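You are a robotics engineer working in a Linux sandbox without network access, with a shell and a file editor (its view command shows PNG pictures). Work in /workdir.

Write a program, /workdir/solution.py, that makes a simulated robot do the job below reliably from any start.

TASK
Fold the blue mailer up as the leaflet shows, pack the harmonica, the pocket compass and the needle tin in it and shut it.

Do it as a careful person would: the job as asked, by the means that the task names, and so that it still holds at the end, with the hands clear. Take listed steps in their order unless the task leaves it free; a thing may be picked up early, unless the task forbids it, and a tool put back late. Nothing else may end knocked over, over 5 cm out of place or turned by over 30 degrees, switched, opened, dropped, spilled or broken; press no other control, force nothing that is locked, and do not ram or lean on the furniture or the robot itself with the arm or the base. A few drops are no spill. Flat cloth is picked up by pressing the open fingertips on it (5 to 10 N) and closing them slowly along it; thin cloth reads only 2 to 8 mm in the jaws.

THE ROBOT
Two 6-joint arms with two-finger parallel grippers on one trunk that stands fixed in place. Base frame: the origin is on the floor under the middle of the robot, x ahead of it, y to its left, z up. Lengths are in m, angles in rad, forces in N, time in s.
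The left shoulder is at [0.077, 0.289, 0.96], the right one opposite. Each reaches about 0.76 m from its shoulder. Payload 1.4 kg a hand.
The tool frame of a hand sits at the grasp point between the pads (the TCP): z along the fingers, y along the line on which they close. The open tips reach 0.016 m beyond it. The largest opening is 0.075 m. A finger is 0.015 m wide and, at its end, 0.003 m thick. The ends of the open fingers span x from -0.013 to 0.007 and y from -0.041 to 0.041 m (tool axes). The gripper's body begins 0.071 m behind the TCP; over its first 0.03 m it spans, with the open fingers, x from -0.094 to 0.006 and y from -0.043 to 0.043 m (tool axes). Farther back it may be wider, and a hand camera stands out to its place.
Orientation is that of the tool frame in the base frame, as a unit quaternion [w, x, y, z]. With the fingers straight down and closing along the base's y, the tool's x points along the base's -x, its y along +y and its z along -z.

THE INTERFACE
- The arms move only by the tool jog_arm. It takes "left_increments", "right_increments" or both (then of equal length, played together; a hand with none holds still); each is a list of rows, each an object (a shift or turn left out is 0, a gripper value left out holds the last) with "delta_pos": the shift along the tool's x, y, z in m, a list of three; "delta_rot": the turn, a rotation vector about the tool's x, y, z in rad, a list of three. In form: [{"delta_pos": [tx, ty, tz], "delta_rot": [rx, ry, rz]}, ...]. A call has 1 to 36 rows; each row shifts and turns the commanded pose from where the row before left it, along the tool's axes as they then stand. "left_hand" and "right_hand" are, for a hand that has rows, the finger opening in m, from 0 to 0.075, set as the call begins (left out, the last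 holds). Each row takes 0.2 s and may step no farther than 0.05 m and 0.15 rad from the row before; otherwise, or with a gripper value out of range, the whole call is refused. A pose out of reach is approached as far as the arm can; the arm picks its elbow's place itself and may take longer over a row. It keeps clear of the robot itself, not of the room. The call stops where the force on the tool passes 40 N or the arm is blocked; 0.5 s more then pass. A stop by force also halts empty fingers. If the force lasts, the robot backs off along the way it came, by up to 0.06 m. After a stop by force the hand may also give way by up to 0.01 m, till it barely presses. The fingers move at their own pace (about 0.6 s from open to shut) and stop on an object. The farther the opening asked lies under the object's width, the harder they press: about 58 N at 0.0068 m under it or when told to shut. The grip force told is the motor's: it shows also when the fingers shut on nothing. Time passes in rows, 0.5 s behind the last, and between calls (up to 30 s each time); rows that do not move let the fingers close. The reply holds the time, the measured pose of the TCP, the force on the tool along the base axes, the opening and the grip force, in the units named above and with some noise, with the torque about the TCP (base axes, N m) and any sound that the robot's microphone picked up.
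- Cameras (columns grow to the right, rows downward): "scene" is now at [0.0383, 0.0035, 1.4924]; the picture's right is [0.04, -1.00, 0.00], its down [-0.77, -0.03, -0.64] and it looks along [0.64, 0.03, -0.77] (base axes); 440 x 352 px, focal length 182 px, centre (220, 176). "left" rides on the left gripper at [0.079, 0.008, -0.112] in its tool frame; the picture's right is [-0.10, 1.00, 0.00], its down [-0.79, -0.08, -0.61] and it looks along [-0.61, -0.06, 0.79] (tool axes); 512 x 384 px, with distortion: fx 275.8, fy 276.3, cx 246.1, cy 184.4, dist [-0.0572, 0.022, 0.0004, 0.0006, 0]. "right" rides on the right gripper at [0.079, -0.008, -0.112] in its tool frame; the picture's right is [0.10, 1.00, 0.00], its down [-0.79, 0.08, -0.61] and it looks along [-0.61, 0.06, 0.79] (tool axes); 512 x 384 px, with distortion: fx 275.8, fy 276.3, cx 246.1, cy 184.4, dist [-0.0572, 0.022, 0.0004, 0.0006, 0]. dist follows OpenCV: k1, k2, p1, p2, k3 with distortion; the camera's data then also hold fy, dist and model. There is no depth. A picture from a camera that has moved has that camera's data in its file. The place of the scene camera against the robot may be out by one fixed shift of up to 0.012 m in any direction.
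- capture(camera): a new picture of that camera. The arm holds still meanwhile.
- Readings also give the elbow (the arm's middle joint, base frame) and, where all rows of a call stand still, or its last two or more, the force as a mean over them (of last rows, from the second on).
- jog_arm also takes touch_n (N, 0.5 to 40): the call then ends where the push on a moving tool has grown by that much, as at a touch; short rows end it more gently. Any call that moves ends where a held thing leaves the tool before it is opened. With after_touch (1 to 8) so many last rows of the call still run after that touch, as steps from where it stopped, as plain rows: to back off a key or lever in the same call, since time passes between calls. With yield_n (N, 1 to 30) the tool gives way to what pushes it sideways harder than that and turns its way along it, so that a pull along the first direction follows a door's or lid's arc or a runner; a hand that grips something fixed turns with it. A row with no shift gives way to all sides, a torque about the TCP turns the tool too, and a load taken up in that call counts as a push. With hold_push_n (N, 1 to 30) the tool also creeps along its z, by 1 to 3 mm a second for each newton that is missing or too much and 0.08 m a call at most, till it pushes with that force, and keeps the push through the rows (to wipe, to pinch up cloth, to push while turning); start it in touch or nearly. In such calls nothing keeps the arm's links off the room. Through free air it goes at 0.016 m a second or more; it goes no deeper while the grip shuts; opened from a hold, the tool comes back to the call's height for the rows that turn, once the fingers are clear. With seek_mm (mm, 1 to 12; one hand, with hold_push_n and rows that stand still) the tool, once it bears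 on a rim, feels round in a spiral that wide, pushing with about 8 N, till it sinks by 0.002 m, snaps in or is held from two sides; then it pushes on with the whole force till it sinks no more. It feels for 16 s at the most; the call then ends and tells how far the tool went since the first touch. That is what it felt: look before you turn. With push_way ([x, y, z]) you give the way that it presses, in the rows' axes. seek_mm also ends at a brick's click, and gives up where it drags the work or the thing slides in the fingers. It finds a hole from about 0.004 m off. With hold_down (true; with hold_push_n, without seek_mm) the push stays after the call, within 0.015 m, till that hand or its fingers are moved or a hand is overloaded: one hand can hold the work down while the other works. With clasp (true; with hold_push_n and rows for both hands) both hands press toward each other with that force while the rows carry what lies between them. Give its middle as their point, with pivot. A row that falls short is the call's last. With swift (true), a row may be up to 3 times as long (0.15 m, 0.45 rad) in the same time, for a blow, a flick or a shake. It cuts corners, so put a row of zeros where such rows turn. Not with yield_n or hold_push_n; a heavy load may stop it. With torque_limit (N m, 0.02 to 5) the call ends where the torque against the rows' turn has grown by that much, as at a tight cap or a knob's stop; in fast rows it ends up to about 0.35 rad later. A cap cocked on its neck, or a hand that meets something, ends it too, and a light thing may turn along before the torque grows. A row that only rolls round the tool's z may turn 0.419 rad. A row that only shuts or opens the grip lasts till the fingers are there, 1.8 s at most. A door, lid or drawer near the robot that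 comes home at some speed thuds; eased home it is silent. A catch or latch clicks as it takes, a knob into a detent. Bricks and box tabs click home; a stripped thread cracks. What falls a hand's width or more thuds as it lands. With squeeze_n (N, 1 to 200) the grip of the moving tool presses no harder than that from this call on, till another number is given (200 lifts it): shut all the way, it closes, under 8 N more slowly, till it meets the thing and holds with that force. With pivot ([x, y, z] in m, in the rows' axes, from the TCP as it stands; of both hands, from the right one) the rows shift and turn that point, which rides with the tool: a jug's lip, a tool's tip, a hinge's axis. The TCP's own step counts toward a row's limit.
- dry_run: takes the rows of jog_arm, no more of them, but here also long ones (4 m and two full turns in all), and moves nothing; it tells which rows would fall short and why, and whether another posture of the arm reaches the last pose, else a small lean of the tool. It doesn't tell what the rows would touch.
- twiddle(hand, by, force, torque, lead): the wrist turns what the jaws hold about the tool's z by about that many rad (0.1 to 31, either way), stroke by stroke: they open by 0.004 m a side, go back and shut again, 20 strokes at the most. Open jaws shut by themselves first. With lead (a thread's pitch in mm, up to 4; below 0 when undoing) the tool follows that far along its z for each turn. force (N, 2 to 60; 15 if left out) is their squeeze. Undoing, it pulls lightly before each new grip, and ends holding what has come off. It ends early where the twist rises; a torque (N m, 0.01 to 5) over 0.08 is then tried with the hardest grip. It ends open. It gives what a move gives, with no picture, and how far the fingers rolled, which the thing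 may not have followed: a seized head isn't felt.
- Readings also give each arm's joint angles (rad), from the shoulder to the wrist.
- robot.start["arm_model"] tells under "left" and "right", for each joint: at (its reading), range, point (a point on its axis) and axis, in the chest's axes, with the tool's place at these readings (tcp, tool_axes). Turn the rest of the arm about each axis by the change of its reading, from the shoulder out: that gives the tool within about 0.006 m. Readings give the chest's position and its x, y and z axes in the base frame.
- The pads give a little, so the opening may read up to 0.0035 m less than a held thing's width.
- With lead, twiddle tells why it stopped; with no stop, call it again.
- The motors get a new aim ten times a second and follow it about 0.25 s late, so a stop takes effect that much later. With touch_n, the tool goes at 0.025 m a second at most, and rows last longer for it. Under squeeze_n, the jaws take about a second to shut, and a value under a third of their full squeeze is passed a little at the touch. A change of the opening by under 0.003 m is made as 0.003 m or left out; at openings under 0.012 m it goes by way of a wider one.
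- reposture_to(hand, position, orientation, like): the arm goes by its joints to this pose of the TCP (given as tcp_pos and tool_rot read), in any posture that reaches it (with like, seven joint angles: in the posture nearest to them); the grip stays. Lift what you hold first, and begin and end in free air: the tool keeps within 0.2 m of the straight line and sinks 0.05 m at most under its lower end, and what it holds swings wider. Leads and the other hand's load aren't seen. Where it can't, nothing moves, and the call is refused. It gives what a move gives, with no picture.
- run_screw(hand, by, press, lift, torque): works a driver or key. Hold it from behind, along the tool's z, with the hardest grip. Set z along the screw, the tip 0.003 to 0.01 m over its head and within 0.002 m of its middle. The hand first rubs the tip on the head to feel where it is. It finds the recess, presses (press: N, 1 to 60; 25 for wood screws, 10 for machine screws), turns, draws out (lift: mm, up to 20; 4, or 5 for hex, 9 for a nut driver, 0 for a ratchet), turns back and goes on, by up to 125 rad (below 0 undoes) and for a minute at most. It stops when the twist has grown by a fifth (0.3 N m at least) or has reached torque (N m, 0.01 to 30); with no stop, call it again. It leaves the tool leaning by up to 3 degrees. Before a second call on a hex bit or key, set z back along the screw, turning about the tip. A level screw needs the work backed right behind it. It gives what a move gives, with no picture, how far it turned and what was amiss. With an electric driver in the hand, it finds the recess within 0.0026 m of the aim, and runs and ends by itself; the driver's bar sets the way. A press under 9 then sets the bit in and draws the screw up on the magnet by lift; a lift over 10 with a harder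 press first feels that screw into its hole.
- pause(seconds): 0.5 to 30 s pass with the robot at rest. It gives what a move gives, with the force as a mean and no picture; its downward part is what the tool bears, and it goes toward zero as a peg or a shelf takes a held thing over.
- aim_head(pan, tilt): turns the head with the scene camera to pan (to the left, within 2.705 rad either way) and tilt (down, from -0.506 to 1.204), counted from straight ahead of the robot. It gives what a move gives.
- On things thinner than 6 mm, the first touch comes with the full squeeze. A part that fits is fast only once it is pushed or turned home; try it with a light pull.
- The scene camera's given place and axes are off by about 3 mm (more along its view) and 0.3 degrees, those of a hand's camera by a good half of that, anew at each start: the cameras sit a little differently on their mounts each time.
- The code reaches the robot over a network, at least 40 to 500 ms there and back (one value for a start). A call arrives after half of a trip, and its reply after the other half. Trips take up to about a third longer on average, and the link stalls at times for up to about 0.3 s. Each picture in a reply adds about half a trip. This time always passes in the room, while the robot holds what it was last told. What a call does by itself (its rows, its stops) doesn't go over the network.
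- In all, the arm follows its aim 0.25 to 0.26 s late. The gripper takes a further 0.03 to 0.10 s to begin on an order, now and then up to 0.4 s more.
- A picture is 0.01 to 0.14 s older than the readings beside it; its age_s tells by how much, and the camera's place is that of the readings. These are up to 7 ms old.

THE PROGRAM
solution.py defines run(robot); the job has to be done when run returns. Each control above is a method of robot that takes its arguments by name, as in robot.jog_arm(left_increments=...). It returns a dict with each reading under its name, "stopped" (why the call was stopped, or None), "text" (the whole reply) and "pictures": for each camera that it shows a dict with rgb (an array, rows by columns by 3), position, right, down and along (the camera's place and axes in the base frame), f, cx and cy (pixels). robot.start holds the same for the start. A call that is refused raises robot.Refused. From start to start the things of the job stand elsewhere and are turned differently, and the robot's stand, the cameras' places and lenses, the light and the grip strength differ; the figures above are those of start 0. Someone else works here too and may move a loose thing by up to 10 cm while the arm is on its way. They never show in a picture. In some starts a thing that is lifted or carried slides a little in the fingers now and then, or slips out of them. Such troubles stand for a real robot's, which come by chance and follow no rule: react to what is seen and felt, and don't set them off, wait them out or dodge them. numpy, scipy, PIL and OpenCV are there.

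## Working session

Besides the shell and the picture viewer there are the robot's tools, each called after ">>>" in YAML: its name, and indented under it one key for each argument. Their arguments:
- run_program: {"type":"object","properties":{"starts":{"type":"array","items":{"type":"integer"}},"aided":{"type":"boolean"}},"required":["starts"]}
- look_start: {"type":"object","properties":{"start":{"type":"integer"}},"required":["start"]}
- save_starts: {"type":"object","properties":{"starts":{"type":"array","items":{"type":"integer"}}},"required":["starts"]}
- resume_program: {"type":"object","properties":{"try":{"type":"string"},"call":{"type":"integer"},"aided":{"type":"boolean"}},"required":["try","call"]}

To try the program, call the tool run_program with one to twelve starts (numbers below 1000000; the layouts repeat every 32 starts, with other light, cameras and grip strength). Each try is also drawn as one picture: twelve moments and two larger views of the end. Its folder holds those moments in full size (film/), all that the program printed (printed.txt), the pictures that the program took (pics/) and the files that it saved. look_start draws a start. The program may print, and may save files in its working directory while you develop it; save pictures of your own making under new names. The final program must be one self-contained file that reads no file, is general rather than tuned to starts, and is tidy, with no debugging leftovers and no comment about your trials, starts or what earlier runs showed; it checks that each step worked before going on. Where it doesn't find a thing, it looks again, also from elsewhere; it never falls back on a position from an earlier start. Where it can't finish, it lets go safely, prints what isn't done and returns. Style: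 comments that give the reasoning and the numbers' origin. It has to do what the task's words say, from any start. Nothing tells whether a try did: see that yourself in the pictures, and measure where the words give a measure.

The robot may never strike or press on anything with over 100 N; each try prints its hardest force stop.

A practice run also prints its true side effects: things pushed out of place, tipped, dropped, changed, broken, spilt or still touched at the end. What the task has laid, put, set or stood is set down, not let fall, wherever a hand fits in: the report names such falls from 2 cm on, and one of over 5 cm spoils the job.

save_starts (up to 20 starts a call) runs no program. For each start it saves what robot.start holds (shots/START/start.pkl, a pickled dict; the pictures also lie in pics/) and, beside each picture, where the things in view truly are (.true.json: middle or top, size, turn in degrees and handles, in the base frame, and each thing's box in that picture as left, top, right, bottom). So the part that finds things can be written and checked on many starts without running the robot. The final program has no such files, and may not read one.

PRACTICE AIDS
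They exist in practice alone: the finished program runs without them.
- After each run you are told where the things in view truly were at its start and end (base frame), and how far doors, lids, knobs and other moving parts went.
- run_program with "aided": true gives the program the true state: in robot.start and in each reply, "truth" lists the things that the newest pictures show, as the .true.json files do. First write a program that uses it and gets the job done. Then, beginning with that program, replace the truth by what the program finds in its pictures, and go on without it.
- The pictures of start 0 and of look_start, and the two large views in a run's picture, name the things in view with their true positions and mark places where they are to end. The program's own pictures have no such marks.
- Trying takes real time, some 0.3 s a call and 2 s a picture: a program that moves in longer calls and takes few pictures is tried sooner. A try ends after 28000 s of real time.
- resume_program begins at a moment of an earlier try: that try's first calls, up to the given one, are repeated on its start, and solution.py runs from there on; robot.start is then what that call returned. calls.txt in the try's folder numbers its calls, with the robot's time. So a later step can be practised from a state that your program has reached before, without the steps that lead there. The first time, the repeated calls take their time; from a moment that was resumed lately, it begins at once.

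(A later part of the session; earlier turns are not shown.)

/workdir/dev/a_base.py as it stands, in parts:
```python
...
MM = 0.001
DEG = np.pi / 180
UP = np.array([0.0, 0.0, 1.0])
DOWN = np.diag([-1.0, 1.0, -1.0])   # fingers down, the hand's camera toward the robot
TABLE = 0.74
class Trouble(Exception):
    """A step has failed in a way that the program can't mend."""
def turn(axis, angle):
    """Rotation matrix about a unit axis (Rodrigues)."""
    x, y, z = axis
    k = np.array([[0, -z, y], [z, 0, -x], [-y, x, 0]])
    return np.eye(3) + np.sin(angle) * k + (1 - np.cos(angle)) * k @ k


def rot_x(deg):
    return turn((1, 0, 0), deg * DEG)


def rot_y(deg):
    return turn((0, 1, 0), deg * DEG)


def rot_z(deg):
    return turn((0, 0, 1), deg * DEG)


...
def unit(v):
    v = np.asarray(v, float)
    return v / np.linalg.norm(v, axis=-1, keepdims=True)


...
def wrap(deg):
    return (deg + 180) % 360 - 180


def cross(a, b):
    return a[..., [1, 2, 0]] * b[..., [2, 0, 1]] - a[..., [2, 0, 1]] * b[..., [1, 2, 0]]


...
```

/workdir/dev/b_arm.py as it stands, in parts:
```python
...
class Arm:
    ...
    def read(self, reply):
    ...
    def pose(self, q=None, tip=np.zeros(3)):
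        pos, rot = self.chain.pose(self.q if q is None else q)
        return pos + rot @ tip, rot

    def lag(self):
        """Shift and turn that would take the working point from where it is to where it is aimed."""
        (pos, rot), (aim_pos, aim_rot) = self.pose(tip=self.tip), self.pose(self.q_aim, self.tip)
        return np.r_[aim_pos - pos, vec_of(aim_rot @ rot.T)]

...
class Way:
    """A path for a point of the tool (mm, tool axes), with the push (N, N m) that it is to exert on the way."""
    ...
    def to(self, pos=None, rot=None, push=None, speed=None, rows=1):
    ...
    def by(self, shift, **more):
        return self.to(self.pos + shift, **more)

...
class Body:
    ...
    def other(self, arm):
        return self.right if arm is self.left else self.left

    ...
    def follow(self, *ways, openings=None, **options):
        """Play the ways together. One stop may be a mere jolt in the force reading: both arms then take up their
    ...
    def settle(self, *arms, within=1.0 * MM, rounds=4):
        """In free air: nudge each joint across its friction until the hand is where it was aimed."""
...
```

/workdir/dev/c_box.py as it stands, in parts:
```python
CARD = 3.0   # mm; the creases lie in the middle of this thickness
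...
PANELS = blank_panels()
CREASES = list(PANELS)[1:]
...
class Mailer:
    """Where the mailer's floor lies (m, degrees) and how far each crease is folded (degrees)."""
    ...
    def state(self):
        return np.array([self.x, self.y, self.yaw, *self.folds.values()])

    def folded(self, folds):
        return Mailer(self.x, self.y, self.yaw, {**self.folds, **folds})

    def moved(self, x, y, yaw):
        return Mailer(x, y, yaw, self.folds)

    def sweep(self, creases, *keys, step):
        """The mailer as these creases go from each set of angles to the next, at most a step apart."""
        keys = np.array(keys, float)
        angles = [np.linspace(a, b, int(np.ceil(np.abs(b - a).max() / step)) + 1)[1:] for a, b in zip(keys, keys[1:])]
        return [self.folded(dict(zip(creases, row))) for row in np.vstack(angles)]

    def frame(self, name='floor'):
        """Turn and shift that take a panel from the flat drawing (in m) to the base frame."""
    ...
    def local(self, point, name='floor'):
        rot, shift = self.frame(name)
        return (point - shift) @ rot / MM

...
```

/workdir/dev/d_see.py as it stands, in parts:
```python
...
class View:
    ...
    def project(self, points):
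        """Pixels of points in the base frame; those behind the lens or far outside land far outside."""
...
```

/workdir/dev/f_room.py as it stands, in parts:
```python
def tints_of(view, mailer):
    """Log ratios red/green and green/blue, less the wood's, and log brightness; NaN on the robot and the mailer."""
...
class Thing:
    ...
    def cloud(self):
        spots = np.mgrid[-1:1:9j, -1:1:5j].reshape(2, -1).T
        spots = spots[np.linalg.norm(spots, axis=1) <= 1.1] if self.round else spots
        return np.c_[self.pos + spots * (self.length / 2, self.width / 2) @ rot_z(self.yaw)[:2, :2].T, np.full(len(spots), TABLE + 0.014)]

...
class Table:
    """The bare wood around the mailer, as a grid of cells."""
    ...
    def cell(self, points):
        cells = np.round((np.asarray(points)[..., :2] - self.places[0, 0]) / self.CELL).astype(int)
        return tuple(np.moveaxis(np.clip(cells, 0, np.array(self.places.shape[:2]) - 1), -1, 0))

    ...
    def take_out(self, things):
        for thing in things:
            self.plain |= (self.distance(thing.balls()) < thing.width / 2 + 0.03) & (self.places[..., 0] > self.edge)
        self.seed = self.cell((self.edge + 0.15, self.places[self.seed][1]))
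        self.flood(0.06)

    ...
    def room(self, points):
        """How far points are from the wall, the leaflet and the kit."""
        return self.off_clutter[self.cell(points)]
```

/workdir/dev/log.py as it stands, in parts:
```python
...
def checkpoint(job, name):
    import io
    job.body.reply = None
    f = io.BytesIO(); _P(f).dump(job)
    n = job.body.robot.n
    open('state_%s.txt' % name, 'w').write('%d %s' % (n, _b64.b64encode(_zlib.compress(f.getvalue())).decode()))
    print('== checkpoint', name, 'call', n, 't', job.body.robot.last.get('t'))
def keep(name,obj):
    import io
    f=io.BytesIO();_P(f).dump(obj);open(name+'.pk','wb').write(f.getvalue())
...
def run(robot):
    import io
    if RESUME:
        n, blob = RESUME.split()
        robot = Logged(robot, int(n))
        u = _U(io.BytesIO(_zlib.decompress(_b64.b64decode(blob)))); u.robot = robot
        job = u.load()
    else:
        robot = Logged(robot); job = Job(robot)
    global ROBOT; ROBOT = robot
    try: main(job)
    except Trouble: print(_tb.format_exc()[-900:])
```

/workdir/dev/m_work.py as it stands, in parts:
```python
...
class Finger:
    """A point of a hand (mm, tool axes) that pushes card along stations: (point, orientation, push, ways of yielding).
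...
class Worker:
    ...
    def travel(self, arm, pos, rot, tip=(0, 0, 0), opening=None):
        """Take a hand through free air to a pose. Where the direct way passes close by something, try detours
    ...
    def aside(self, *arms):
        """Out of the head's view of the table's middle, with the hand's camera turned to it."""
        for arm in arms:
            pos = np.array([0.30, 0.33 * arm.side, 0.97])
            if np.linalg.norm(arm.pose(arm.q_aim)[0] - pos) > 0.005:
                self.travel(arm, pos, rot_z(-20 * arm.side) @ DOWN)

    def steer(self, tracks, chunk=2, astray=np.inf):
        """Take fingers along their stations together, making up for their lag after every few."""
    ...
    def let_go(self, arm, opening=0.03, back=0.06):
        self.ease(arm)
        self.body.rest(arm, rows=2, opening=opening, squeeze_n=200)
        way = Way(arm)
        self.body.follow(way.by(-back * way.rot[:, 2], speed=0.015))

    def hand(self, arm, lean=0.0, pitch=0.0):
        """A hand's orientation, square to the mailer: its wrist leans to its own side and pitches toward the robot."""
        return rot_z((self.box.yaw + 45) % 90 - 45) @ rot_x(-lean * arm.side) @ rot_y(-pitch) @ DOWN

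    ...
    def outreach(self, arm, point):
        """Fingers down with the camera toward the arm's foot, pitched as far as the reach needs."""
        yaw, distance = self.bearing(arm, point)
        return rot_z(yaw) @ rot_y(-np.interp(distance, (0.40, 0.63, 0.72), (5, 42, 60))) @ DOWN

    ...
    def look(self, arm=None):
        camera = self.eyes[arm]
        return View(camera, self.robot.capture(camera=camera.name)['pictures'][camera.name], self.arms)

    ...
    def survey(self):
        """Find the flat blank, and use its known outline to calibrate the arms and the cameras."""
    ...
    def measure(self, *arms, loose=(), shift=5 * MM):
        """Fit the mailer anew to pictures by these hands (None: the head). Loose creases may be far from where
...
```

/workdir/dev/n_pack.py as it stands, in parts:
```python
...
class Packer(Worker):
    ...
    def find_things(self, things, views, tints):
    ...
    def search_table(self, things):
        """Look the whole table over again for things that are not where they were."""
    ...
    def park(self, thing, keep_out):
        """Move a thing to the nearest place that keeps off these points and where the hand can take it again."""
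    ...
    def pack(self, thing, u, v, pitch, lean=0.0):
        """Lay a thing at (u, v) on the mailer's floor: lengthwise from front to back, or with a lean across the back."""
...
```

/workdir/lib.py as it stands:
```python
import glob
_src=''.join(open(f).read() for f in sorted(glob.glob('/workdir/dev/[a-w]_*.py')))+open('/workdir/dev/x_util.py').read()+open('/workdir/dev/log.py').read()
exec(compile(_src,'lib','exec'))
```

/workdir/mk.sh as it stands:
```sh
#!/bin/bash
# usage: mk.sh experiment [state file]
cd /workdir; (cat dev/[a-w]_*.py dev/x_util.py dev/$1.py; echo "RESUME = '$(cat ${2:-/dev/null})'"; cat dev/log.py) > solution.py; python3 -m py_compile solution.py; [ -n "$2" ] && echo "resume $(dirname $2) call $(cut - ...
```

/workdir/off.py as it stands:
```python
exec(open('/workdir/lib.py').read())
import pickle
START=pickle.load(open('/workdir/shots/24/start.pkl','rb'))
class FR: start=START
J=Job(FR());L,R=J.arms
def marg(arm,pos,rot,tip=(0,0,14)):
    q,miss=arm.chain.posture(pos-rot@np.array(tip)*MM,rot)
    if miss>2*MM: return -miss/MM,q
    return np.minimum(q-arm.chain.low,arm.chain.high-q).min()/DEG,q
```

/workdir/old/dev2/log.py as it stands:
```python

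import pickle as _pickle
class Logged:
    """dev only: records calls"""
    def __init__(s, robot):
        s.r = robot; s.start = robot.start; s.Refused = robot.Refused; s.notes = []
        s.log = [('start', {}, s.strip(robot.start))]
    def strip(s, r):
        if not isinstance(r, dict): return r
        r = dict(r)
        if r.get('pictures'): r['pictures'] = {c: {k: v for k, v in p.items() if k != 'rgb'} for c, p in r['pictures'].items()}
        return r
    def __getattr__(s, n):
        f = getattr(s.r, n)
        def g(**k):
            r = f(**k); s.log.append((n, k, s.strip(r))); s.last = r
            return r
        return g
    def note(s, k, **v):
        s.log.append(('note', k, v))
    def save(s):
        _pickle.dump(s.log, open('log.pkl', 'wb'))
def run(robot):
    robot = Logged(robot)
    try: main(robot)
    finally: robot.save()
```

```bash
cd /workdir; cat > dev/o_place.py <<'EOF'


FRONT, BACK, LID, TUCK = 'front wall', 'back wall', 'lid', 'tuck flap'
PIVOT = np.array([40.0, 0, 0])   # the flat blank fits in a circle of 237 mm about this point


class Placer(Packer):
    """Makes room on the table and slides the flat blank to where both hands can work on it."""

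    def take_stock(self):
        views = self.survey()
        tints = [tints_of(view, self.box) for view in views]
        self.table = table = Table(views, tints, self.box)
        self.find_things(self.things, views, tints)
        for _ in range(2):
            lost = [thing for thing in self.things if thing.pos is None]
            if lost:
                self.search_table(lost)
        for thing in self.things:
            if thing.pos is None:
                raise Trouble('the %s is nowhere to be seen' % thing.name)
        table.take_out(self.things)
        # The work is done near x = 0.41, where both arms reach best, and midway between the wall and the kit.
        strip = table.places[table.bare & (np.abs(table.places[..., 0] - 0.48) < 0.06)][:, 1]
        y = np.clip(np.percentile(strip, (2, 98)).mean() - 0.03, -0.06, 0.05)
        x = max(0.41, table.edge + 0.10)
        while table.room((x, y + 0.04)) < 0.252 and x > table.edge + 0.07:
            x -= 0.005
        self.crosswise = x, y, 90.0                           # the lid to the left
        self.lengthwise = max(0.42, table.edge + 0.10), y, 0.0   # the lid away from the robot
        print('   edge %.3f' % table.edge, 'C %.3f %.3f' % (x, y), 'span', np.percentile(strip, (2, 98)) * 1e3)

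    def stroke(self, box):
        """The next stroke toward the crosswise place, in five stages: of those that keep the blank 12 mm from the
        leaflet, the one that leaves the least to do."""
        shift = (Mailer(*self.crosswise).point(PIVOT) - box.point(PIVOT))[:2]
        spin = wrap(self.crosswise[2] - box.yaw)
        if np.linalg.norm(shift) < 0.012 and abs(spin) < 4:
            return []
        shares = [(a / np.ceil(np.linalg.norm(shift) / 0.14), b / np.ceil(abs(spin) / 55 + 1e-9)) for b in (1, 0.5, 0) for a in (1, 0.5)]
        for a, b in shares:
            stages = [Mailer(*(box.point(PIVOT)[:2] + s * a * shift - rot_z(yaw)[:2] @ PIVOT * MM), yaw)
                      for s in np.linspace(0, 1, 5) for yaw in [box.yaw + s * b * spin]]
            rooms = [self.table.room(stage.cloud()).min() for stage in stages]
            if min(rooms) >= min(0.012, rooms[0]):
                break
        return stages

    def clear_table(self):
        """Move the things that lie where the blank will pass, or where the hands will work close over the table."""
        (x, y, _), far = self.crosswise, self.lengthwise[0]
        clouds, stages = [], [self.box]
        while stages and len(clouds) < 40:
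            clouds += [stage.cloud()[:, :2] for stage in stages]
            stages = self.stroke(stages[-1])
        places = self.table.places.reshape(-1, 2)
        ahead, beside = (places - (x, y)).T
        work = (np.hypot(ahead, beside) < 0.235) | (np.hypot(ahead + x - far, beside) < 0.235)
        work |= (ahead > -0.06) & (ahead < far - x + 0.10) & (np.abs(beside) < 0.35)
        work |= (ahead > -0.05) & (ahead < 0.09) & (beside > 0) & (beside < 0.40)
        keep_out = np.vstack(clouds + [places[work]])
        distance = self.table.distance(keep_out)
        for _ in range(8):
            for thing in self.things:
                if thing.pos is None or distance[self.table.cell(thing.cloud())].min() < 0.01:
                    self.park(thing, keep_out)
                    break
            else:
                return

    def slide(self, stages):
        """A fingertip of each hand presses on the blank with 7 N, and both carry it through the stages."""
        body, tip, paths = self.body, (4, 0, 14), {}
        spots = np.array([(u, v, CARD) for u in range(-100, 251, 10) for v in range(-200, 201, 10)
                          if abs(v) <= (200 if abs(u) <= 30 else 110 if abs(u) <= 80 else 60)])
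        tracks = np.array([stage.point(spots) for stage in stages])
        for arm in self.arms:
            cost = np.linalg.norm(tracks[..., :2] - (0.40, self.crosswise[1] + 0.02 + 0.17 * arm.side), axis=2).max(0)
            cost += 5 * np.maximum(self.table.edge + 0.025 - tracks[..., 0].min(0), 0)
            paths[arm] = path = tracks[:, cost.argmin()]
            self.travel(arm, path[0] + 0.05 * UP, self.outreach(arm, path[0]), tip, 0)
        body.settle(*self.arms, within=3 * MM, rounds=1)
        self.measure(None, *self.arms)
        if np.linalg.norm(self.box.point(spots) - tracks[0], axis=1).max() > 0.012:
            return
        body.follow(*(Way(arm, tip).to(path[0] + 0.008 * UP, speed=0.012).to(path[0], speed=0.004).to(push=-7 * UP, rows=2)
                      for arm, path in paths.items()))
        ways = [Way(arm, tip) for arm in paths]
        rows = int(max(np.linalg.norm(path[1] - path[0]) for path in paths.values()) / 0.008) + 1
        for way, path in zip(ways, paths.values()):
            way.to(push=-7 * UP + 4 * unit(path[1] - path[0]), rows=2)   # 4 N is about what the blank drags with
            for before, point in zip(path, path[1:]):
                way.to(point, self.outreach(way.arm, point), push=-7 * UP + 4 * unit(point - before), rows=rows)
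        body.follow(*ways)
        body.follow(*(Way(arm, tip).by(-arm.lag()[:3] * (1, 1, 0), push=-7 * UP, rows=2).to(push=np.zeros(3), rows=2)
                      .by(0.06 * UP, speed=0.012) for arm in self.arms))
        self.box = stages[-1]
        self.measure(None, *self.arms, shift=0.02)

    def place_blank(self):
        for _ in range(12):
            stages = self.stroke(self.box)
            if not stages:
                self.box = self.box.moved(self.box.x, self.box.y, wrap(self.box.yaw))
                return
            self.slide(stages)
        raise Trouble('the blank does not slide into place')
EOF
cat > dev/p_fold.py <<'EOF'


class Folder(Placer):
    """The hands' moves on the mailer. Card springs back by over a third of a bend, so each crease is bent to about
    145 degrees and held there to stay near 90."""

    def approach(self, arm, aim, tip, opening, loose=()):
        """Hover at the pose that aim() gives and measure the mailer from there, until the two agree."""
        for _ in range(3):
            pos, rot = aim()
            self.travel(arm, pos, rot, tip, opening)
            self.body.settle(arm, within=3 * MM, rounds=1)
            self.measure(None, *self.arms, loose=loose)
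            if np.linalg.norm(aim()[0] - pos) < 0.015:
                break

    # ---- holding the mailer

    def hold(self, arm, spot, panel='floor', lean=35, pitch=10, force=22, brace=5, via=(0, 0, 0.07)):
        """Press the shut fingers on a panel that lies on the table, braced against the other hand's push."""
        body, tip = self.body, (5, 3 * arm.side, 14)
        self.approach(arm, lambda: (self.box.point((*spot, CARD), panel) + self.box.way(via), self.hand(arm, lean, pitch)), tip, 0)
        point = self.box.point((*spot, CARD), panel)
        body.follow(Way(arm, tip).to(point + 0.012 * UP, self.hand(arm, lean, pitch), speed=0.02))
        body.settle(arm, within=2 * MM, rounds=2)
        body.follow(Way(arm, tip).to(point, speed=0.005).to(push=-force * UP - brace * arm.side * self.hand(arm)[:, 1], rows=4))

    def unhold(self, arm, via=(0, 0, 0.08)):
        self.body.follow(Way(arm, arm.tip / MM).by(-arm.lag()[:3] * (1, 1, 0), push=np.zeros(6), rows=3).by(self.box.way(via), speed=0.015))

    def pinch(self, arm, name, grip, opening=0.036):
        """Take a panel by its faces, coming in along the fingers. grip() gives the pose."""
        self.approach(arm, lambda: (grip()[0] - 0.075 * grip()[1][:, 2], grip()[1]), TIP, opening)
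        pos, rot = grip()
        self.body.follow(Way(arm, TIP).to(pos - 0.06 * rot[:, 2], rot, speed=0.012))
        self.body.settle(arm, within=2 * MM, rounds=2)
        self.body.follow(Way(arm, TIP).to(pos, speed=0.012))
        self.close_on(arm, name)

    def close_on(self, arm, name):
        """Shut gently, in two steps, and note where the hand sits on the panel."""
        thickness = 9 * MM if name == 'floor' else CARD * MM
        self.body.settle(arm, within=1.5 * MM, rounds=2)
        self.body.rest(arm, opening=thickness + 0.006)
        self.body.rest(arm, rows=3, opening=0)
        print('   pinch', name, arm.hand, '%.1f' % (arm.gap * 1e3))
        if not -0.002 < arm.gap - thickness < 0.002:
            raise Trouble('the %s hand has missed the %s' % (arm.hand, name))
        pos, rot = arm.pose(arm.q_aim, np.array(TIP) * MM)
        self.held = name, self.box.local(pos, name), self.box.frame(name)[0].T @ rot

    def pinch_front(self, arm):
        """Take the standing front wall from above, the hand leaning away along it."""
        def grip():
            return (self.box.point((-90, 45 * arm.side, CARD / 2), FRONT),
                    rot_z(self.box.yaw) @ rot_x(-30 * arm.side) @ rot_z(-90 * arm.side) @ DOWN)

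        self.pinch(arm, FRONT, grip)

    def pinch_side(self, arm):
        self.pinch(arm, 'floor', lambda: (self.box.point((-5, 85 * arm.side, 32)), self.hand(arm, 0, 28)), 0.04)

    def pinch_ear(self, arm):
        """Take the folded back ear from above and bear down on it, which sets the back wall upright."""
        name = arm.hand + ' back ear'

        def grip():
            box = self.box.folded({name: 90})
            rot = box.frame(name)[0] @ box.folded({BACK: 90}).frame(name)[0].T @ self.hand(arm, 0, 40)
            return box.point((82, 115 * arm.side, CARD / 2), name), rot

        self.box = self.box.folded({name: 90})
        self.pinch(arm, name, grip)
        self.carry(arm, self.box.sweep([BACK], [self.box.folds[BACK]], [90.1], step=4))

    def carry(self, arm, states):
        """Take the pinched panel through these states of the mailer."""
        (name, spot, rot), way = self.held, Way(arm, TIP)
        for box in states:
            way.to(box.point(spot, name), box.frame(name)[0] @ rot, push=np.zeros(6))
        self.body.follow(way)
        self.box = states[-1]

    def move_to(self, arm, place):
        start, end = self.box.state()[:3], np.array(place)
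        count = int(max(abs(end - start)[2] / 3, np.linalg.norm((end - start)[:2]) / 0.01)) + 2
        self.carry(arm, [self.box.moved(*at) for at in np.linspace(start, end, count)])
        self.body.settle(arm, within=1.5 * MM, rounds=3)

    def press_down(self, arm):
        self.body.follow(Way(arm, TIP).to(push=-12 * UP, rows=3))

    def roll_box(self, arm, angle):
        """Tip the pinched mailer about the edge of its floor on the holder's side."""
        name, spot, rot = self.held
        edge, spin = self.box.point((0, 88 * arm.side, 0)), turn(self.box.way((1, 0, 0)), -angle * arm.side * DEG)
        pos, rot = edge + spin @ (self.box.point(spot, name) - edge), spin @ self.box.frame(name)[0] @ rot
        self.body.follow(Way(arm, TIP).to(push=np.zeros(6), rows=2).to(pos + angle * MM * UP, rot, rows=4))
        self.body.settle(arm, within=1.5 * MM, rounds=2)

    # ---- bending creases

    def lift(self, arm, name, spot, moment, end_on=12.0):
        """Start a flat flap: a pad presses end-on against its cut edge and carries it up to 44 degrees by friction.
        The first 21 degrees of a bend are elastic; the crease's moment (N m) grows over them."""
        body, panel, gap = self.body, PANELS[name], 30
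        tip, spot = (1, gap / 2 * arm.side, 14), np.array([*spot, 0.0])
        radius = (spot - panel.hinge) @ panel.outward * MM
        self.approach(arm, lambda: (self.box.point(spot + 10 * panel.outward, name) + 0.06 * UP, self.hand(arm, 8)), tip, gap * MM)
        box, rot = self.box, self.hand(arm, 8)
        start, outward = box.point(spot, name), box.way(panel.outward, name)
        body.follow(Way(arm, tip).to(start + 0.007 * (outward + UP), rot, speed=0.015))
        body.settle(arm, within=2 * MM, rounds=2)
        body.follow(Way(arm, tip).to(start + 0.005 * outward, push=-3 * UP, speed=0.004).to(start, push=-3 * UP - 5 * outward, rows=3)
                    .to(push=-3 * UP - end_on * outward, rows=3).to(push=-end_on * outward, rows=2))

        def station(fold, share):
            bent = box.folded({name: fold})
            along, normal = bent.way(panel.outward, name), bent.way(UP, name)
            return bent.point(spot, name), rot, normal * share * moment / radius - end_on * along, [normal]

        finger, rest = Finger(arm, tip, [7]), box.folds[name]
        if self.steer({finger: [station(fold, min(1, (fold - rest) / 21)) for fold in np.arange(rest + 2, 45, 2)]}, 3, astray=0.022):
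            self.steer({finger: [station(44 - 21 * s, 1 - s) for s in np.linspace(0.2, 1, 5)]}, 5)
        self.box = box.folded({name: 12})
        body.follow(Way(arm, tip).to(push=np.zeros(3), rows=3).by(0.025 * self.box.way(panel.outward, name), speed=0.01).by(0.04 * UP, speed=0.02))

    def tilt_up(self, arm, name, spot, angle, pitch=8, seconds=0, holder=None):
        """Slide one finger's pad under a flap's edge and raise it. Where the flap lies flat, the hand that holds the
        mailer tips it for that moment."""
        body, gap, panel = self.body, 40, PANELS[name]
        tip = (3, gap / 2 * arm.side, 16)

        def under(out):
            point = self.box.point((*spot, 0), name) + out * self.box.way(panel.outward)
            return np.r_[point[:2], TABLE + 0.006 if holder else max(TABLE + 0.004, point[2] - 0.008)]

        self.approach(arm, lambda: (under(0.04) + 0.05 * UP, self.hand(arm, 53, pitch)), tip, gap * MM)
        box, outward = self.box, self.box.way(panel.outward)
        if holder:
            self.roll_box(holder, 5)
        body.follow(Way(arm, tip).to(under(0.033), self.hand(arm, 53, pitch), speed=0.012))
        body.settle(arm, within=1.5 * MM, rounds=2)
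        body.follow(Way(arm, tip).to(under(0.008), speed=0.005))
        if holder:
            self.roll_box(holder, 0)
            self.press_down(holder)

        def station(fold):
            bent = box.folded({name: fold})
            normal, along = bent.way(UP, name), bent.way(panel.outward, name)
            return bent.point((*spot, 0), name), self.hand(arm, np.interp(fold, (0, 120), (53, 38)), pitch), 3 * normal, [normal, along]

        self.bend(Finger(arm, tip, (9, 2.5)), station, np.arange(box.folds[name], angle, 4), seconds, 0.65 * angle)
        body.follow(Way(arm, tip).to(station(0.4 * angle)[0] + 0.01 * outward, push=np.zeros(6), speed=0.008).by(0.035 * outward, speed=0.01))
        self.box = box.folded({name: 0.6 * (angle - 9)})

    def bend(self, finger, station, folds, seconds, back_to):
        """Push a flap through these folds, hold it, and go back with it so that it doesn't snap."""
        angle = 2 * folds[-1] - folds[-2]
        self.steer({finger: [station(fold) for fold in np.r_[folds, [angle] * 6]]})
        if seconds:
            self.robot.pause(seconds=seconds)
        self.steer({finger: [station(fold) for fold in np.arange(angle, back_to, -6)]})

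    def scoop(self, arm, name, spot, pitch=22, opening=0.026):
        """Take a low flap by its faces: the lower finger goes under its edge and lifts it into line with the jaws."""
        body, panel = self.body, PANELS[name]

        def under(out):
            raised = self.box.folded({name: max(self.box.folds[name], 36)})
            along, normal = -raised.way(panel.outward, name), raised.way(UP, name)
            across = cross(normal, along)
            rot = np.array([across, normal, along]).T * (np.array([1, 1, 1]) if across[0] < 0 else np.array([-1, -1, 1]))
            point = self.box.point((*spot, 0), name) + out * self.box.way(panel.outward, panel.parent)
            point[2] = max(TABLE + 0.007, point[2] - 0.008)
            return point + opening / 2 * normal, rot @ rot_y(-pitch)

        self.approach(arm, lambda: (under(0.046)[0] + 0.05 * UP, under(0)[1]), TIP, opening)
        body.follow(Way(arm, TIP).to(*under(0.036), speed=0.012))
        body.settle(arm, within=2 * MM, rounds=2)
        body.follow(Way(arm, TIP).to(under(0.006)[0], speed=0.006))
        self.box = self.box.folded({name: max(self.box.folds[name], 36)})
        body.follow(Way(arm, TIP).to(self.box.point((*spot, CARD / 2), name), speed=0.005))
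        self.close_on(arm, name)

    def raise_lid(self, arm):
        """Lift the back wall by the far end of the lid; a light pull along the lid keeps the creases between straight."""
        self.scoop(arm, TUCK, (253, 0))
        box, (_, spot, rot), chain = self.box, self.held, (BACK, LID, TUCK)

        def station(bent, pull):
            return (bent.point(spot, TUCK), bent.frame(TUCK)[0] @ rot, bent.way((pull, 0, 0), LID),
                    [bent.way(UP, LID), np.r_[0, 0, 0, bent.way((0, 1, 0))]])

        finger, start = Finger(arm, TIP, (10, 0.6)), [box.folds[name] for name in chain]
        self.steer({finger: [station(bent, 1) for bent in box.sweep(chain, start, (start[0] + 15, 8, 14), (80, 8, 7), step=4)]})
        self.robot.pause(seconds=5)
        self.steer({finger: [station(bent, 0) for bent in box.sweep(chain, (80, 8, 7), (45, 2, 17), step=4)]})
        self.let_go(arm)
        self.box = box.folded({BACK: 40, LID: 0, TUCK: 17})

    def push_back_wall(self, arm):
        """Reach in under the raised lid, and push the back wall over with the shut fingertips."""
        body, tip, spot = self.body, (3, -2 * arm.side, 16), (99.5, 0, 0)

        def station(fold):
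            bent = self.box.folded({BACK: fold})
            normal, along = bent.way(UP, BACK), bent.way((1, 0, 0), BACK)
            return (bent.point(spot, BACK), self.hand(arm, np.interp(fold, (70, 120), (56, 35)), 10),
                    normal * np.clip((fold - self.box.folds[BACK]) / 4, 0, 4), [normal, along])

        def ahead(out, up=0.0):
            pos, rot = station(self.box.folds[BACK] - 25)[:2]
            return pos + self.box.way((out, 0, up)), rot

        far = np.interp(self.box.folds[BACK], (40, 80), (0.17, 0.05))
        self.approach(arm, lambda: ahead(far + 0.03, 0.02), tip, 0, loose=[BACK])
        body.follow(Way(arm, tip).to(*ahead(far), speed=0.02).to(*ahead(0), speed=0.01))
        self.bend(Finger(arm, tip, (9, 2.5)), station, np.arange(148, self.box.folds[BACK] - 22, -5)[:0:-1], 15, 95)
        body.follow(Way(arm, tip).to(station(70)[0] + self.box.way((0.03, 0, 0)), push=np.zeros(6), speed=0.008))
        self.box = self.box.folded({BACK: 84})

    def push_flap(self, arm, name):
        """Bend an ear or a wing of the lid in with the shut fingertips."""
        body, tip, panel = self.body, (1, 0, 11), PANELS[name]
        u, v, angle, pitch, force = {FRONT: (-72, 123, 140, 15, 1.0), BACK: (72, 123, 138, 24, 1.0), LID: (172, 119, 145, 27, 1.3)}[panel.parent]

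        def station(fold):
            bent = self.box.folded({name: fold})
            normal = bent.way(UP, name)
            return (bent.point((u, v * arm.side, -4), name), self.hand(arm, 52, np.interp(fold, (90, 140), (27, pitch))),
                    normal * np.clip(fold / 12, 0, force), [normal, bent.way(panel.outward, name)])

        def beside(fold, out, up):
            pos, rot = station(fold)[:2]
            return pos + self.box.way((0, out * arm.side, up)), rot

        first = self.box.folds[name] - 20
        self.approach(arm, lambda: beside(first, 0.045, 0.035), tip, 0)
        body.follow(Way(arm, tip).to(*beside(first, 0, 0), speed=0.012))
        body.settle(arm, within=2 * MM, rounds=2)
        self.bend(Finger(arm, tip, (5, 2.5)), station, np.arange(angle, first, -6)[:0:-1], 12, 75)
        body.follow(Way(arm, tip).to(station(60)[0], push=np.zeros(6), speed=0.008).to(beside(60, 0.05, 0.03)[0], speed=0.012))
        self.box = self.box.folded({name: 84})

    def roll_in(self, arm):
        """One finger sweeps the side over its ears and down inside; then both squeeze it double and slide it down
        until its tabs click into the floor. Tells whether they did."""
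        body, side, gap = self.body, arm.side, 50
        tip = (2, -side * gap / 2, 15)

        def station(v, w, lean, force, slope):
            normal, along = (self.box.way((0, side * np.sin(a * DEG), -np.cos(a * DEG))) for a in (slope, slope - 90))
            return self.box.point((-5, side * v, w)), self.hand(arm, lean, 28), force * normal, [normal, along]

        # The path (v, w, lean, slope of the card) follows the inner wall's end as it swings in, 108 mm from the crease.
        keys = [(88.3 + 108 * np.cos(a * DEG), 108 * np.sin(a * DEG), 52, 1.5 * min(1, (a - 30) / 40), a - 180) for a in range(30, 91, 5)]
        path = np.array([(88, 108, 52, 3, -90), (70, 102, 50, 3, -68), (55, 91, 45, 3, -45), (47, 78, 34, 3, -22),
                         (44.7, 66, 25, 3, 0), (42, 50, 15, 3, 20), (40.5, 35, 6, 3, 35)])
        keys += list(np.linspace(path[:-1], path[1:], 5, axis=1)[:, 1:].reshape(-1, 5))
        self.approach(arm, lambda: (station(*keys[0])[0] + self.box.way((0, 0.04 * side, 0.01)), station(*keys[0])[1]), tip, gap * MM,
                      loose=[arm.hand + ' outer wall'])
        box, stations = self.box, [station(*key) for key in keys]
        body.follow(Way(arm, tip).to(*stations[0][:2], speed=0.01))
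        body.settle(arm, within=2 * MM, rounds=2)
        self.steer({Finger(arm, tip, (9, 2.5)): stations + stations[-1:] * 4})
        tip, rot = (2, 0, 15), self.hand(arm, 0, 28)
        body.follow(Way(arm, tip).to(box.point((-5, side * 72, 33)), rot, push=-2 * UP, rows=3), openings={arm: 0.036})
        body.follow(Way(arm, tip).to(box.point((-5, side * 82, 32)), rot, push=-1 * UP, rows=3), openings={arm: 0.022})
        body.heard = ''
        body.rest(arm, rows=3, opening=0)
        body.follow(Way(arm, tip).to(push=-15 * UP, rows=3))
        top = arm.pose()[0][2]
        for squeeze in (10, 7, 4, 2):
            body.rest(arm, rows=3, opening=0, squeeze_n=squeeze)
            print('   seat', squeeze, '%.1f' % ((top - arm.pose()[0][2]) * 1e3), '%.1f' % (arm.gap * 1e3), body.heard)
            if top - arm.pose()[0][2] > 0.008:
                break
        self.let_go(arm, back=0.09)
        self.box = box.folded({arm.hand + name: 90 for name in (' outer wall', ' wall top', ' inner wall')})
        return 'click' in body.heard
EOF
cat > dev/q_job.py <<'EOF'


class Job(Folder):
    """The steps of the leaflet, each one checked."""

    def fold_of(self, *names):
        self.measure(None, *self.arms, loose=names)
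        return self.box.folds[names[0]]

    def start_flap(self, arm, name, edge, moment):
        for attempt in range(5):
            self.lift(arm, name, edge, moment, end_on=12 + attempt)
            if self.fold_of(name) > 9:
                return
        raise Trouble('the %s does not come off the table' % name)

    def start_front(self):
        left, right = self.arms
        self.hold(left, (-5, 25))
        self.start_flap(right, FRONT, (-114.3, 25), 0.24)
        self.unhold(left)
        for _ in range(3):
            if self.box.folds[FRONT] > 16:
                break
            self.hold(left, (15, 25), force=18, brace=2)
            self.tilt_up(right, FRONT, (-105, 25), 50)
            self.fold_of(FRONT)
            self.unhold(left)
        self.aside(left)

    def start_tuck(self):
        left, right = self.arms
        self.hold(right, (165, 0), LID)
        self.start_flap(left, TUCK, (271.2, 0), 0.2)
        self.unhold(right)

    def fold_back(self):
        left, right = self.arms
        self.hold(right, (-20, 0), force=19, brace=0, lean=42)
        self.raise_lid(left)
        self.push_back_wall(left)
        self.unhold(right)
        self.fold_of(BACK)

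    def fold_front(self):
        left, right = self.arms
        self.aside(right)
        self.hold(left, (15, 70), force=18, brace=2, lean=2, pitch=28, via=(-0.012, 0.05, 0.1))
        self.tilt_up(right, FRONT, (-99, -22), 146, seconds=15)
        self.unhold(left, via=(-0.01, 0.02, 0.11))
        self.fold_of(FRONT)

    def turn_round(self):
        self.aside(self.right)
        self.pinch_front(self.left)
        self.move_to(self.left, self.lengthwise)

    def fold_ears(self, arm):
        holder = self.body.other(arm)
        self.press_down(holder)
        self.push_flap(arm, arm.hand + ' front ear')
        self.push_flap(arm, arm.hand + ' back ear')
        self.let_go(holder)

    def fold_side(self, arm):
        holder = self.body.other(arm)
        self.press_down(holder)
        self.tilt_up(arm, arm.hand + ' outer wall', (0, 203 * arm.side), 88, pitch=15, holder=holder)
        clicked = self.roll_in(arm)
        self.let_go(holder)
        if not clicked:
            raise Trouble('the %s side has not clicked home' % arm.hand)
        self.box = self.box.folded({name: 90 for name in (FRONT, BACK, arm.hand + ' front ear', arm.hand + ' back ear')})
        self.fast |= {arm.hand + name for name in (' outer wall', ' wall top', ' inner wall', ' front ear', ' back ear')}

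    def right_ears(self):
        self.fold_ears(self.right)
        self.aside(self.left)

    def left_ears(self):
        self.pinch_front(self.right)
        self.fold_ears(self.left)
        self.aside(self.right)

    def right_side(self):
        self.pinch_ear(self.left)
        self.fold_side(self.right)
        self.aside(self.left)

    def left_side(self):
        self.pinch_side(self.right)
        self.move_to(self.right, self.lengthwise)
        self.fold_side(self.left)
        self.fast |= {FRONT, BACK}
        self.aside(*self.arms)
        self.measure(None, *self.arms)

    def pack_all(self):
        harmonica, compass, tin = self.things
        self.pack(harmonica, 23, 0, 12, lean=19)
        self.pack(compass, -18, -26, 22)
        self.pack(tin, -18, 30, 22)

    def fold_wings(self):
        for arm in self.arms:
            holder = self.body.other(arm)
            self.aside(arm)
            self.pinch_front(holder)
            self.press_down(holder)
            self.push_flap(arm, arm.hand + ' lid wing')
            if arm is self.right:
                self.aside(arm)
                self.move_to(holder, self.crosswise)
            self.let_go(holder)
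        self.aside(self.left)

    def shut(self):
        """The right hand bends the tuck flap over and leads it in behind the front wall, while the left one cups
        the corner between back wall and lid; then the right one presses the lid home."""
        body, (left, right), chain = self.body, self.arms, (LID, TUCK)
        self.approach(left, lambda: (self.box.point((84, 0, 65)), self.hand(left, 52, 10)), (4, 0, 15), 0, loose=[TUCK])
        body.follow(Way(left, (4, 0, 15)).to(self.box.point((60, 0, 45)), speed=0.008))
        body.settle(left)
        body.follow(Way(left, (4, 0, 15)).to(self.box.point((54, 0, 45)), speed=0.003))
        body.settle(left, rounds=2)

        def edge(bent):
            fold = bent.folds[TUCK]
            force = min(6, 0.1 / (0.057 * np.sin(max(fold, 5) * DEG))) * min(1, (fold - self.box.folds[TUCK]) / 10)
            return bent.point((271.2, 0, 0), TUCK), self.hand(right, 75, 10), -force * UP, [-UP, bent.way((1, 0, 0))]

        paddle = Finger(right, (0, -7, 2), (6, 3))
        self.approach(right, lambda: (edge(self.box)[0] + 0.03 * UP, edge(self.box)[1]), paddle.tip, 0)
        box = self.box
        body.settle(right, within=2 * MM)
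        body.follow(Way(right, paddle.tip).to(*edge(box)[:2], speed=0.005))
        self.steer({paddle: [edge(bent) for bent in box.sweep(chain, (box.folds[LID], box.folds[TUCK]), (4, 88), step=4)]})

        def face(bent):
            normal, along = bent.way(UP, TUCK), bent.way((1, 0, 0), TUCK)
            return (bent.point((252, 0, 0), TUCK), self.hand(right, np.interp(bent.folds[LID], (0, 20), (70, 55)), 10), 2.6 * normal, [normal, along])

        def cup(bent):
            low, lid = bent.point((54, 0, 48)), bent.point([(u, 0, -1) for u in range(144, 195)], LID)
            point = lid[np.abs(np.linalg.norm(lid - low, axis=1) - 0.062).argmin()]
            u, _, w = box.local(point) - box.local(low)
            return point, self.hand(left, np.arctan2(w, -u) / DEG, 8), 1.5 * bent.way(UP, LID), [bent.way(UP, LID), bent.way((1, 0, 0), LID)]

        leader, cupper = Finger(right, (3, -1, 15), (5, 2)), Finger(left, (4, -31, 15), (5, 2))
        body.follow(Way(left).by(box.way((0.04, 0, 0.02))))
        self.steer({leader: [face(bent) for bent in box.sweep(chain, (4, 88), (20, 90), (30, 92), step=3)]})
        point, rot = cup(box.folded({LID: 30}))[:2]
        body.follow(Way(left, cupper.tip).to(point - 0.025 * rot[:, 2], rot, speed=0.015), openings={left: 0.06})
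        body.settle(left, within=2 * MM)
        body.follow(Way(left, cupper.tip).to(point, speed=0.005))
        states = box.sweep(chain, (30, 92), (50, 116), (64, 114), step=3)
        self.steer({leader: [face(bent) for bent in states], cupper: [cup(bent) for bent in states]})

        def top(fold):
            bent = box.folded({LID: fold})
            return bent.point((200, 0, 0), LID), self.hand(right, 40, 10), 2 * bent.way(UP, LID), [bent.way(UP, LID), bent.way((1, 0, 0), LID)]

        presser = Finger(right, leader.tip, (8, 2))
        body.follow(Way(right, leader.tip).by(box.way((-0.03, 0, 0.02)), push=np.zeros(3), speed=0.005).to(box.point((-60, 0, 140)), speed=0.01)
                    .to(*top(48)[:2], speed=0.01))
        self.steer({presser: [top(fold) for fold in range(50, 70, 2)]})
        body.follow(Way(left, cupper.tip).by(box.way((0.05, 0, 0.05)), push=np.zeros(3), speed=0.008))
        self.steer({presser: [top(fold) for fold in [*range(70, 92, 2), 92, 92, 92]]})
        self.robot.pause(seconds=15)
        body.follow(Way(right, leader.tip).by(0.06 * UP, push=np.zeros(3), speed=0.004))
        self.box = box.folded({LID: 90, TUCK: 90})
        self.aside(*self.arms)
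        self.fold_of(LID)

    STEPS = ['take_stock', 'clear_table', 'place_blank', 'start_front', 'start_tuck', 'fold_back', 'fold_front', 'turn_round', 'right_ears',
             'left_ears', 'right_side', 'left_side', 'pack_all', 'fold_wings', 'shut']
EOF
cat > dev/x_util.py <<'EOF'

import sys as _sys
np.set_printoptions(precision=1,suppress=True,linewidth=200)
VERBOSE=False;KEEP=True;WATCHING=None;_kept=[0]
def C(a): return np.cos(a*DEG)
def S(a): return np.sin(a*DEG)
def caller(skip=2,n=2):
    f=_sys._getframe(skip);who=[]
    while f and len(who)<n and f.f_code.co_name not in('main','run'):
        if f.f_code.co_name not in('approach','fold_of','<lambda>','measure','bend','steer'): who.append(f.f_code.co_name)
        f=f.f_back
    return '<'.join(who)
def show(arm,tag='',M=None):
    p,R=arm.pose(tip=arm.tip);Q=M.frame()[0].T if M else np.eye(3);lag=arm.lag()
    print(tag,arm.hand[0],'at',M.local(p) if M else p*1000,'lag',Q@lag[:3]*1000,Q@lag[3:]/DEG,'push',Q@arm.push[:3],'F',Q@arm.force,'gap %.1f'%(arm.gap*1000))
def short(k): return ''.join(w[0] for w in k.split())
def tfolds(): return {t['name'][12:]:t['now'] for t in ROBOT.truth.values() if 'now' in t and t['name'].startswith('blue mailer ')}
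def ang(*names):
    T={short(k):v for k,v in tfolds().items()}
    return ' '.join('%s=%.0f'%(n,T[n]) for n in (names or T) if n in T and (names or abs(T[n])>2))
def tmailer(M):
    m=ROBOT.truth['blue mailer']
    y=(m['yaw']+90-M.yaw+90)%180-90+M.yaw
    return Mailer(m['centre'][0],m['centre'][1],y,{**M.folds,**tfolds()})
def overlay(view,M,name=None,k=2):
    im=cv2.resize(view.rgb[:,:,::-1].copy(),None,fx=k,fy=k,interpolation=cv2.INTER_CUBIC)
    for n,p in PANELS.items():
        e=np.roll(p.outline,-1,axis=0)
        rim=np.concatenate([np.linspace(a,b,6,endpoint=False) for a,b in zip(p.outline,e)])
        px=view.project(M.point(rim+UP*CARD/2,n))
        cv2.polylines(im,[np.round((np.clip(px,-3e3,3e3)+.5)*k*8-4).astype(np.int32)],True,(0,255,255),1,cv2.LINE_AA,3)
    if view.marks is not None:
        for p in view.marks[2]: cv2.circle(im,tuple(np.round((p+.5)*k*8-4).astype(int).tolist()),10,(0,0,255),-1,cv2.LINE_AA,3)
    if view.camera.arm: im=im[::-1,::-1].copy()
    if name: cv2.imwrite(name,im)
    return im
def note(*a):
    with open('notes.txt','a') as o: print(ROBOT.n,*a,file=o)
def MEASURED(J,views,prior,doubts,misfit):
    M=J.box
    if not ROBOT.truth:
        note('M',caller(),'%.0f %.0f %.1f'%(M.x*1e3,M.y*1e3,M.yaw),' '.join('%s=%.0f'%(short(k),v) for k,v in M.folds.items() if abs(v)>3),'misfit %.2f'%misfit)
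        if KEEP: keep('m%04d'%ROBOT.n,dict(views=views,prior=prior,doubts=doubts,est=M,truth=None,who=caller()))
        return
    T=tmailer(M);off=getattr(J,'off',np.zeros(2));T=T.moved(T.x+off[0],T.y+off[1],T.yaw)
    e=M.state()-T.state();p=prior.state()-T.state()
    note('M',caller(),'err %.0f %.0f %.1f (prior %.0f %.0f %.1f)'%(e[0]*1e3,e[1]*1e3,e[2],p[0]*1e3,p[1]*1e3,p[2]),
         ' '.join('%s=%.0f%s'%(short(k),T.folds[k],'(%+.0f)'%d if abs(d)>2.5 else '') for k,d in zip(CREASES,e[3:]) if abs(T.folds[k])>3 or abs(d)>2.5),'misfit %.2f'%misfit)
    if KEEP: keep('m%04d'%ROBOT.n,dict(views=views,prior=prior,doubts=doubts,est=M,truth=T,who=caller()))
def SPOTTED(J,thing,view,score,pos,yaw):
    t=ROBOT.truth.get(thing.name)
    note('S',thing.name,'%.2f'%score,*(((pos-getattr(J,'off',0)-t['centre'][:2])*1e3,0 if thing.round else round((yaw-t['yaw']+90)%180-90)) if t else (pos*1e3,yaw)))
def WATCH(J,tracks,first):
    if not WATCHING or not any(w in caller(2,4) for w in WATCHING): return
    arm=list(tracks)[0].arm;J.look(arm);Q=J.box.frame()[0].T
    note('  w',first,ang(),*['| at %s push %s lag %s'%(J.box.local(f.arm.pose(tip=f.arm.tip)[0]).round().astype(int),Q@f.arm.push[:3],(Q@f.arm.lag()[:3]*1e3).round().astype(int)) for f in tracks])
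def steps(J,last=None):
    for name in J.STEPS[getattr(J,'done',0):]:
        note('=====',name)
        getattr(J,name)();J.done=J.STEPS.index(name)+1
        if name=='take_stock' and ROBOT.truth: J.off=np.array([J.box.x,J.box.y])-ROBOT.truth['blue mailer']['centre'][:2];note('off',J.off*1e3)
        checkpoint(J,name)
        if name==last: break
EOF
cat > dev/e1.py <<'EOF'
def main(J):
    steps(J)
EOF
python3 - <<'EOF'
import re
s=open('/workdir/dev/log.py').read()
s=s.replace("""    print('== checkpoint', name, 'call', n, 't', job.body.robot.last.get('t'))""","""    note('== checkpoint', name, 't', job.body.robot.last.get('t'))""")
s=s.replace("""    try: main(job)
    except Trouble: print(_tb.format_exc()[-900:])""","""    global print
    _print=print
    def print(*a,file=None,**k):
        if file is None: note(*a)
        else: _print(*a,file=file,**k)
    try: main(job)
    except Trouble as e:
        t='TROUBLE %s @ %s'%(e,'<'.join('%s:%d'%(f.name,f.lineno) for f in _tb.extract_tb(e.__traceback__)[:1:-1]));note(t);_print(t)
    else: _print('all steps done')""")
s=s.replace("""    with open('notes.txt','a') as o: print(ROBOT.n,*a,file=o)""","""    with open('notes.txt','a') as o: print(ROBOT.n,*a,file=o)""")
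s=s.replace("    _print=print\n","    import builtins;_print=builtins.print\n")
open('/workdir/dev/log.py','w').write(s)
EOF
./mk.sh e1; python3 off.py && echo ok
```

```text
ok
```

```bash
cd /workdir; python3 - <<'EOF'
s=open('dev/p_fold.py').read()
s=s.replace('''    def pinch(self, arm, name, grip, opening=0.036):
        """Take a panel by its faces, coming in along the fingers. grip() gives the pose."""
        self.approach(arm, lambda: (grip()[0] - 0.075 * grip()[1][:, 2], grip()[1]), TIP, opening)
        pos, rot = grip()
''','''    def pinch(self, arm, name, grip, opening=0.036):
        """Take a panel by its faces, coming in along the fingers; the jaws set it square. grip(mailer) gives the pose."""
        def square():
            return self.box.folded({name: 90} if name in CREASES else {})

        def hover():
            pos, rot = grip(square())
            return pos - 0.075 * rot[:, 2], rot

        self.approach(arm, hover, TIP, opening)
        self.box = square()
        pos, rot = grip(self.box)
''')
s=s.replace('''        def grip():
            return (self.box.point((-90, 45 * arm.side, CARD / 2), FRONT),
                    rot_z(self.box.yaw) @ rot_x(-30 * arm.side) @ rot_z(-90 * arm.side) @ DOWN)

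        self.pinch(arm, FRONT, grip)
''','''        tilt = rot_x(-30 * arm.side) @ rot_z(-90 * arm.side) @ DOWN
        self.pinch(arm, FRONT, lambda box: (box.point((-90, 45 * arm.side, CARD / 2), FRONT), rot_z(box.yaw) @ tilt))
''')
s=s.replace("lambda: (self.box.point((-5, 85 * arm.side, 32)), self.hand(arm, 0, 28)), 0.04)","lambda box: (box.point((-5, 85 * arm.side, 32)), self.hand(arm, 0, 28)), 0.04)")
s=s.replace('''        def grip():
            box = self.box.folded({name: 90})
            rot''','''        def grip(box):
            rot''')
s=s.replace('''        self.box = self.box.folded({name: 90})
        self.pinch(arm, name, grip)''','''        self.pinch(arm, name, grip)''')
s=s.replace('''    def bend(self, finger, station, folds, seconds, back_to):
        """Push a flap through these folds, hold it, and go back with it so that it doesn't snap."""
        angle = 2 * folds[-1] - folds[-2]
        self.steer({finger: [station(fold) for fold in np.r_[folds, [angle] * 6]]})''','''    def bend(self, finger, station, first, angle, seconds, back_to):
        """Push a flap to an angle, hold it, and go back with it so that it doesn't snap."""
        self.steer({finger: [station(fold) for fold in np.r_[np.arange(first, angle, 5), [angle] * 6]]})''')
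s=s.replace("np.arange(box.folds[name], angle, 4), seconds","box.folds[name], angle, seconds")
s=s.replace("np.arange(148, self.box.folds[BACK] - 22, -5)[:0:-1], 15","self.box.folds[BACK] - 20, 149, 15")
s=s.replace("np.arange(angle, first, -6)[:0:-1], 12","first + 6, angle, 12")
open('dev/p_fold.py','w').write(s)
EOF
./mk.sh e1
```

```text
(no output)
```

>>> run_program:
  starts: [24]
  aided: true

```text
start 24: the program ran to its end; ended at 249 s after 192 calls; force stops 0; side effects: none; picture: runs/059_start24/film.png
truly, at the start (base frame, m): blue mailer middle [0.516, 0.025, 0.741], turned 5.0 degrees; harmonica middle [0.409, -0.269, 0.748], turned -166.0 degrees; blue mailer inside top [0.515, 0.029, 0.743], turned 5.0 degrees; pocket compass middle [0.431, -0.373, 0.748], turned -74.0 degrees; needle tin middle [0.592, 0.411, 0.748], turned -175.0 degrees; blue mailer left front ear middle [0.416, -0.067, 0.741], turned to -0.0 degrees (shut 90.0, open 0.0); blue mailer left inner wall middle [0.328, 0.007, 0.741], turned to -0.0 degrees (shut 90.0, open 0.0); blue mailer left wall top middle [0.362, 0.01, 0.741], turned to -0.0 degrees (shut 90.0, open 0.0); blue mailer left outer wall middle [0.396, 0.013, 0.741], turned to -0.0 degrees (shut 90.0, open 0.0); blue mailer front wall middle [0.524, -0.058, 0.741], turned to 0.0 degrees (shut 90.0, open 0.0); blue mailer left back ear middle [0.401, 0.096, 0.741], turned to 0.0 degrees (shut 90.0, open 0.0); blue mailer left lid wing middle [0.401, 0.179, 0.741], turned to 0.0 degrees (shut 90.0, open 0.0); blue mailer back wall middle [0.508, 0.107, 0.741], turned to -0.0 degrees (shut 90.0, open 0.0); blue mailer lid middle [0.5, 0.188, 0.741], turned to -0.0 degrees (shut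 90.0, open 0.0); blue mailer right front ear middle [0.63, -0.047, 0.741], turned to -0.0 degrees (shut 90.0, open 0.0); blue mailer tuck flap middle [0.493, 0.266, 0.741], turned to -0.0 degrees (shut 90.0, open 0.0)
truly, at the end (base frame, m): blue mailer middle [0.516, 0.025, 0.741], turned 5.0 degrees; harmonica middle [0.409, -0.269, 0.748], turned -166.0 degrees; blue mailer inside top [0.515, 0.029, 0.743], turned 5.0 degrees; pocket compass middle [0.431, -0.373, 0.748], turned -74.0 degrees; needle tin middle [0.592, 0.411, 0.748], turned -175.0 degrees; blue mailer left lid wing middle [0.401, 0.179, 0.741], turned to 0.0 degrees (shut 90.0, open 0.0); blue mailer tuck flap middle [0.493, 0.266, 0.741], turned to -0.0 degrees (shut 90.0, open 0.0); copper shield can middle [0.405, -0.57, 0.773], turned -90.0 degrees; blue mailer lid middle [0.5, 0.188, 0.741], turned to -0.0 degrees (shut 90.0, open 0.0); blue mailer left back ear middle [0.401, 0.096, 0.741], turned to 0.0 degrees (shut 90.0, open 0.0); blue mailer left front ear middle [0.416, -0.067, 0.741], turned to -0.0 degrees (shut 90.0, open 0.0); blue mailer back wall middle [0.508, 0.107, 0.741], turned to -0.0 degrees (shut 90.0, open 0.0); silvered amplifier tube middle [0.527, -0.582, 0.79], turned -90.0 degrees; blue mailer left inner wall middle [0.328, 0.007, 0.741], turned to -0.0 degrees (shut 90.0, open 0.0); copper shield can middle [0.405, -0.66, 0.773], turned -90.0 degrees; blue mailer left wall top middle [0.362, 0.01, 0.741], turned to -0.0 degrees (shut 90.0, open 0.0)
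truly, parts that move: blue mailer left front ear turns from 90 (shut) to 0 (open) degrees: -0 at the start, -0 to -0 on the way, -0 at the end; blue mailer left inner wall turns from 90 (shut) to 0 (open) degrees: -0 at the start, -0 to -0 on the way, -0 at the end; blue mailer left wall top turns from 90 (shut) to 0 (open) degrees: -0 at the start, -0 to -0 on the way, -0 at the end; blue mailer left outer wall turns from 90 (shut) to 0 (open) degrees: -0 at the start, -0 to -0 on the way, -0 at the end; blue mailer front wall turns from 90 (shut) to 0 (open) degrees: 0 at the start, 0 to 0 on the way, 0 at the end; blue mailer left back ear turns from 90 (shut) to 0 (open) degrees: 0 at the start, 0 to 0 on the way, 0 at the end; blue mailer left lid wing turns from 90 (shut) to 0 (open) degrees: 0 at the start, 0 to 0 on the way, 0 at the end; blue mailer back wall turns from 90 (shut) to 0 (open) degrees: -0 at the start, -0 to -0 on the way, -0 at the end
TROUBLE the harmonica could not be picked up @ pick:1285<park:1314<clear_table:1440<steps:2001
```

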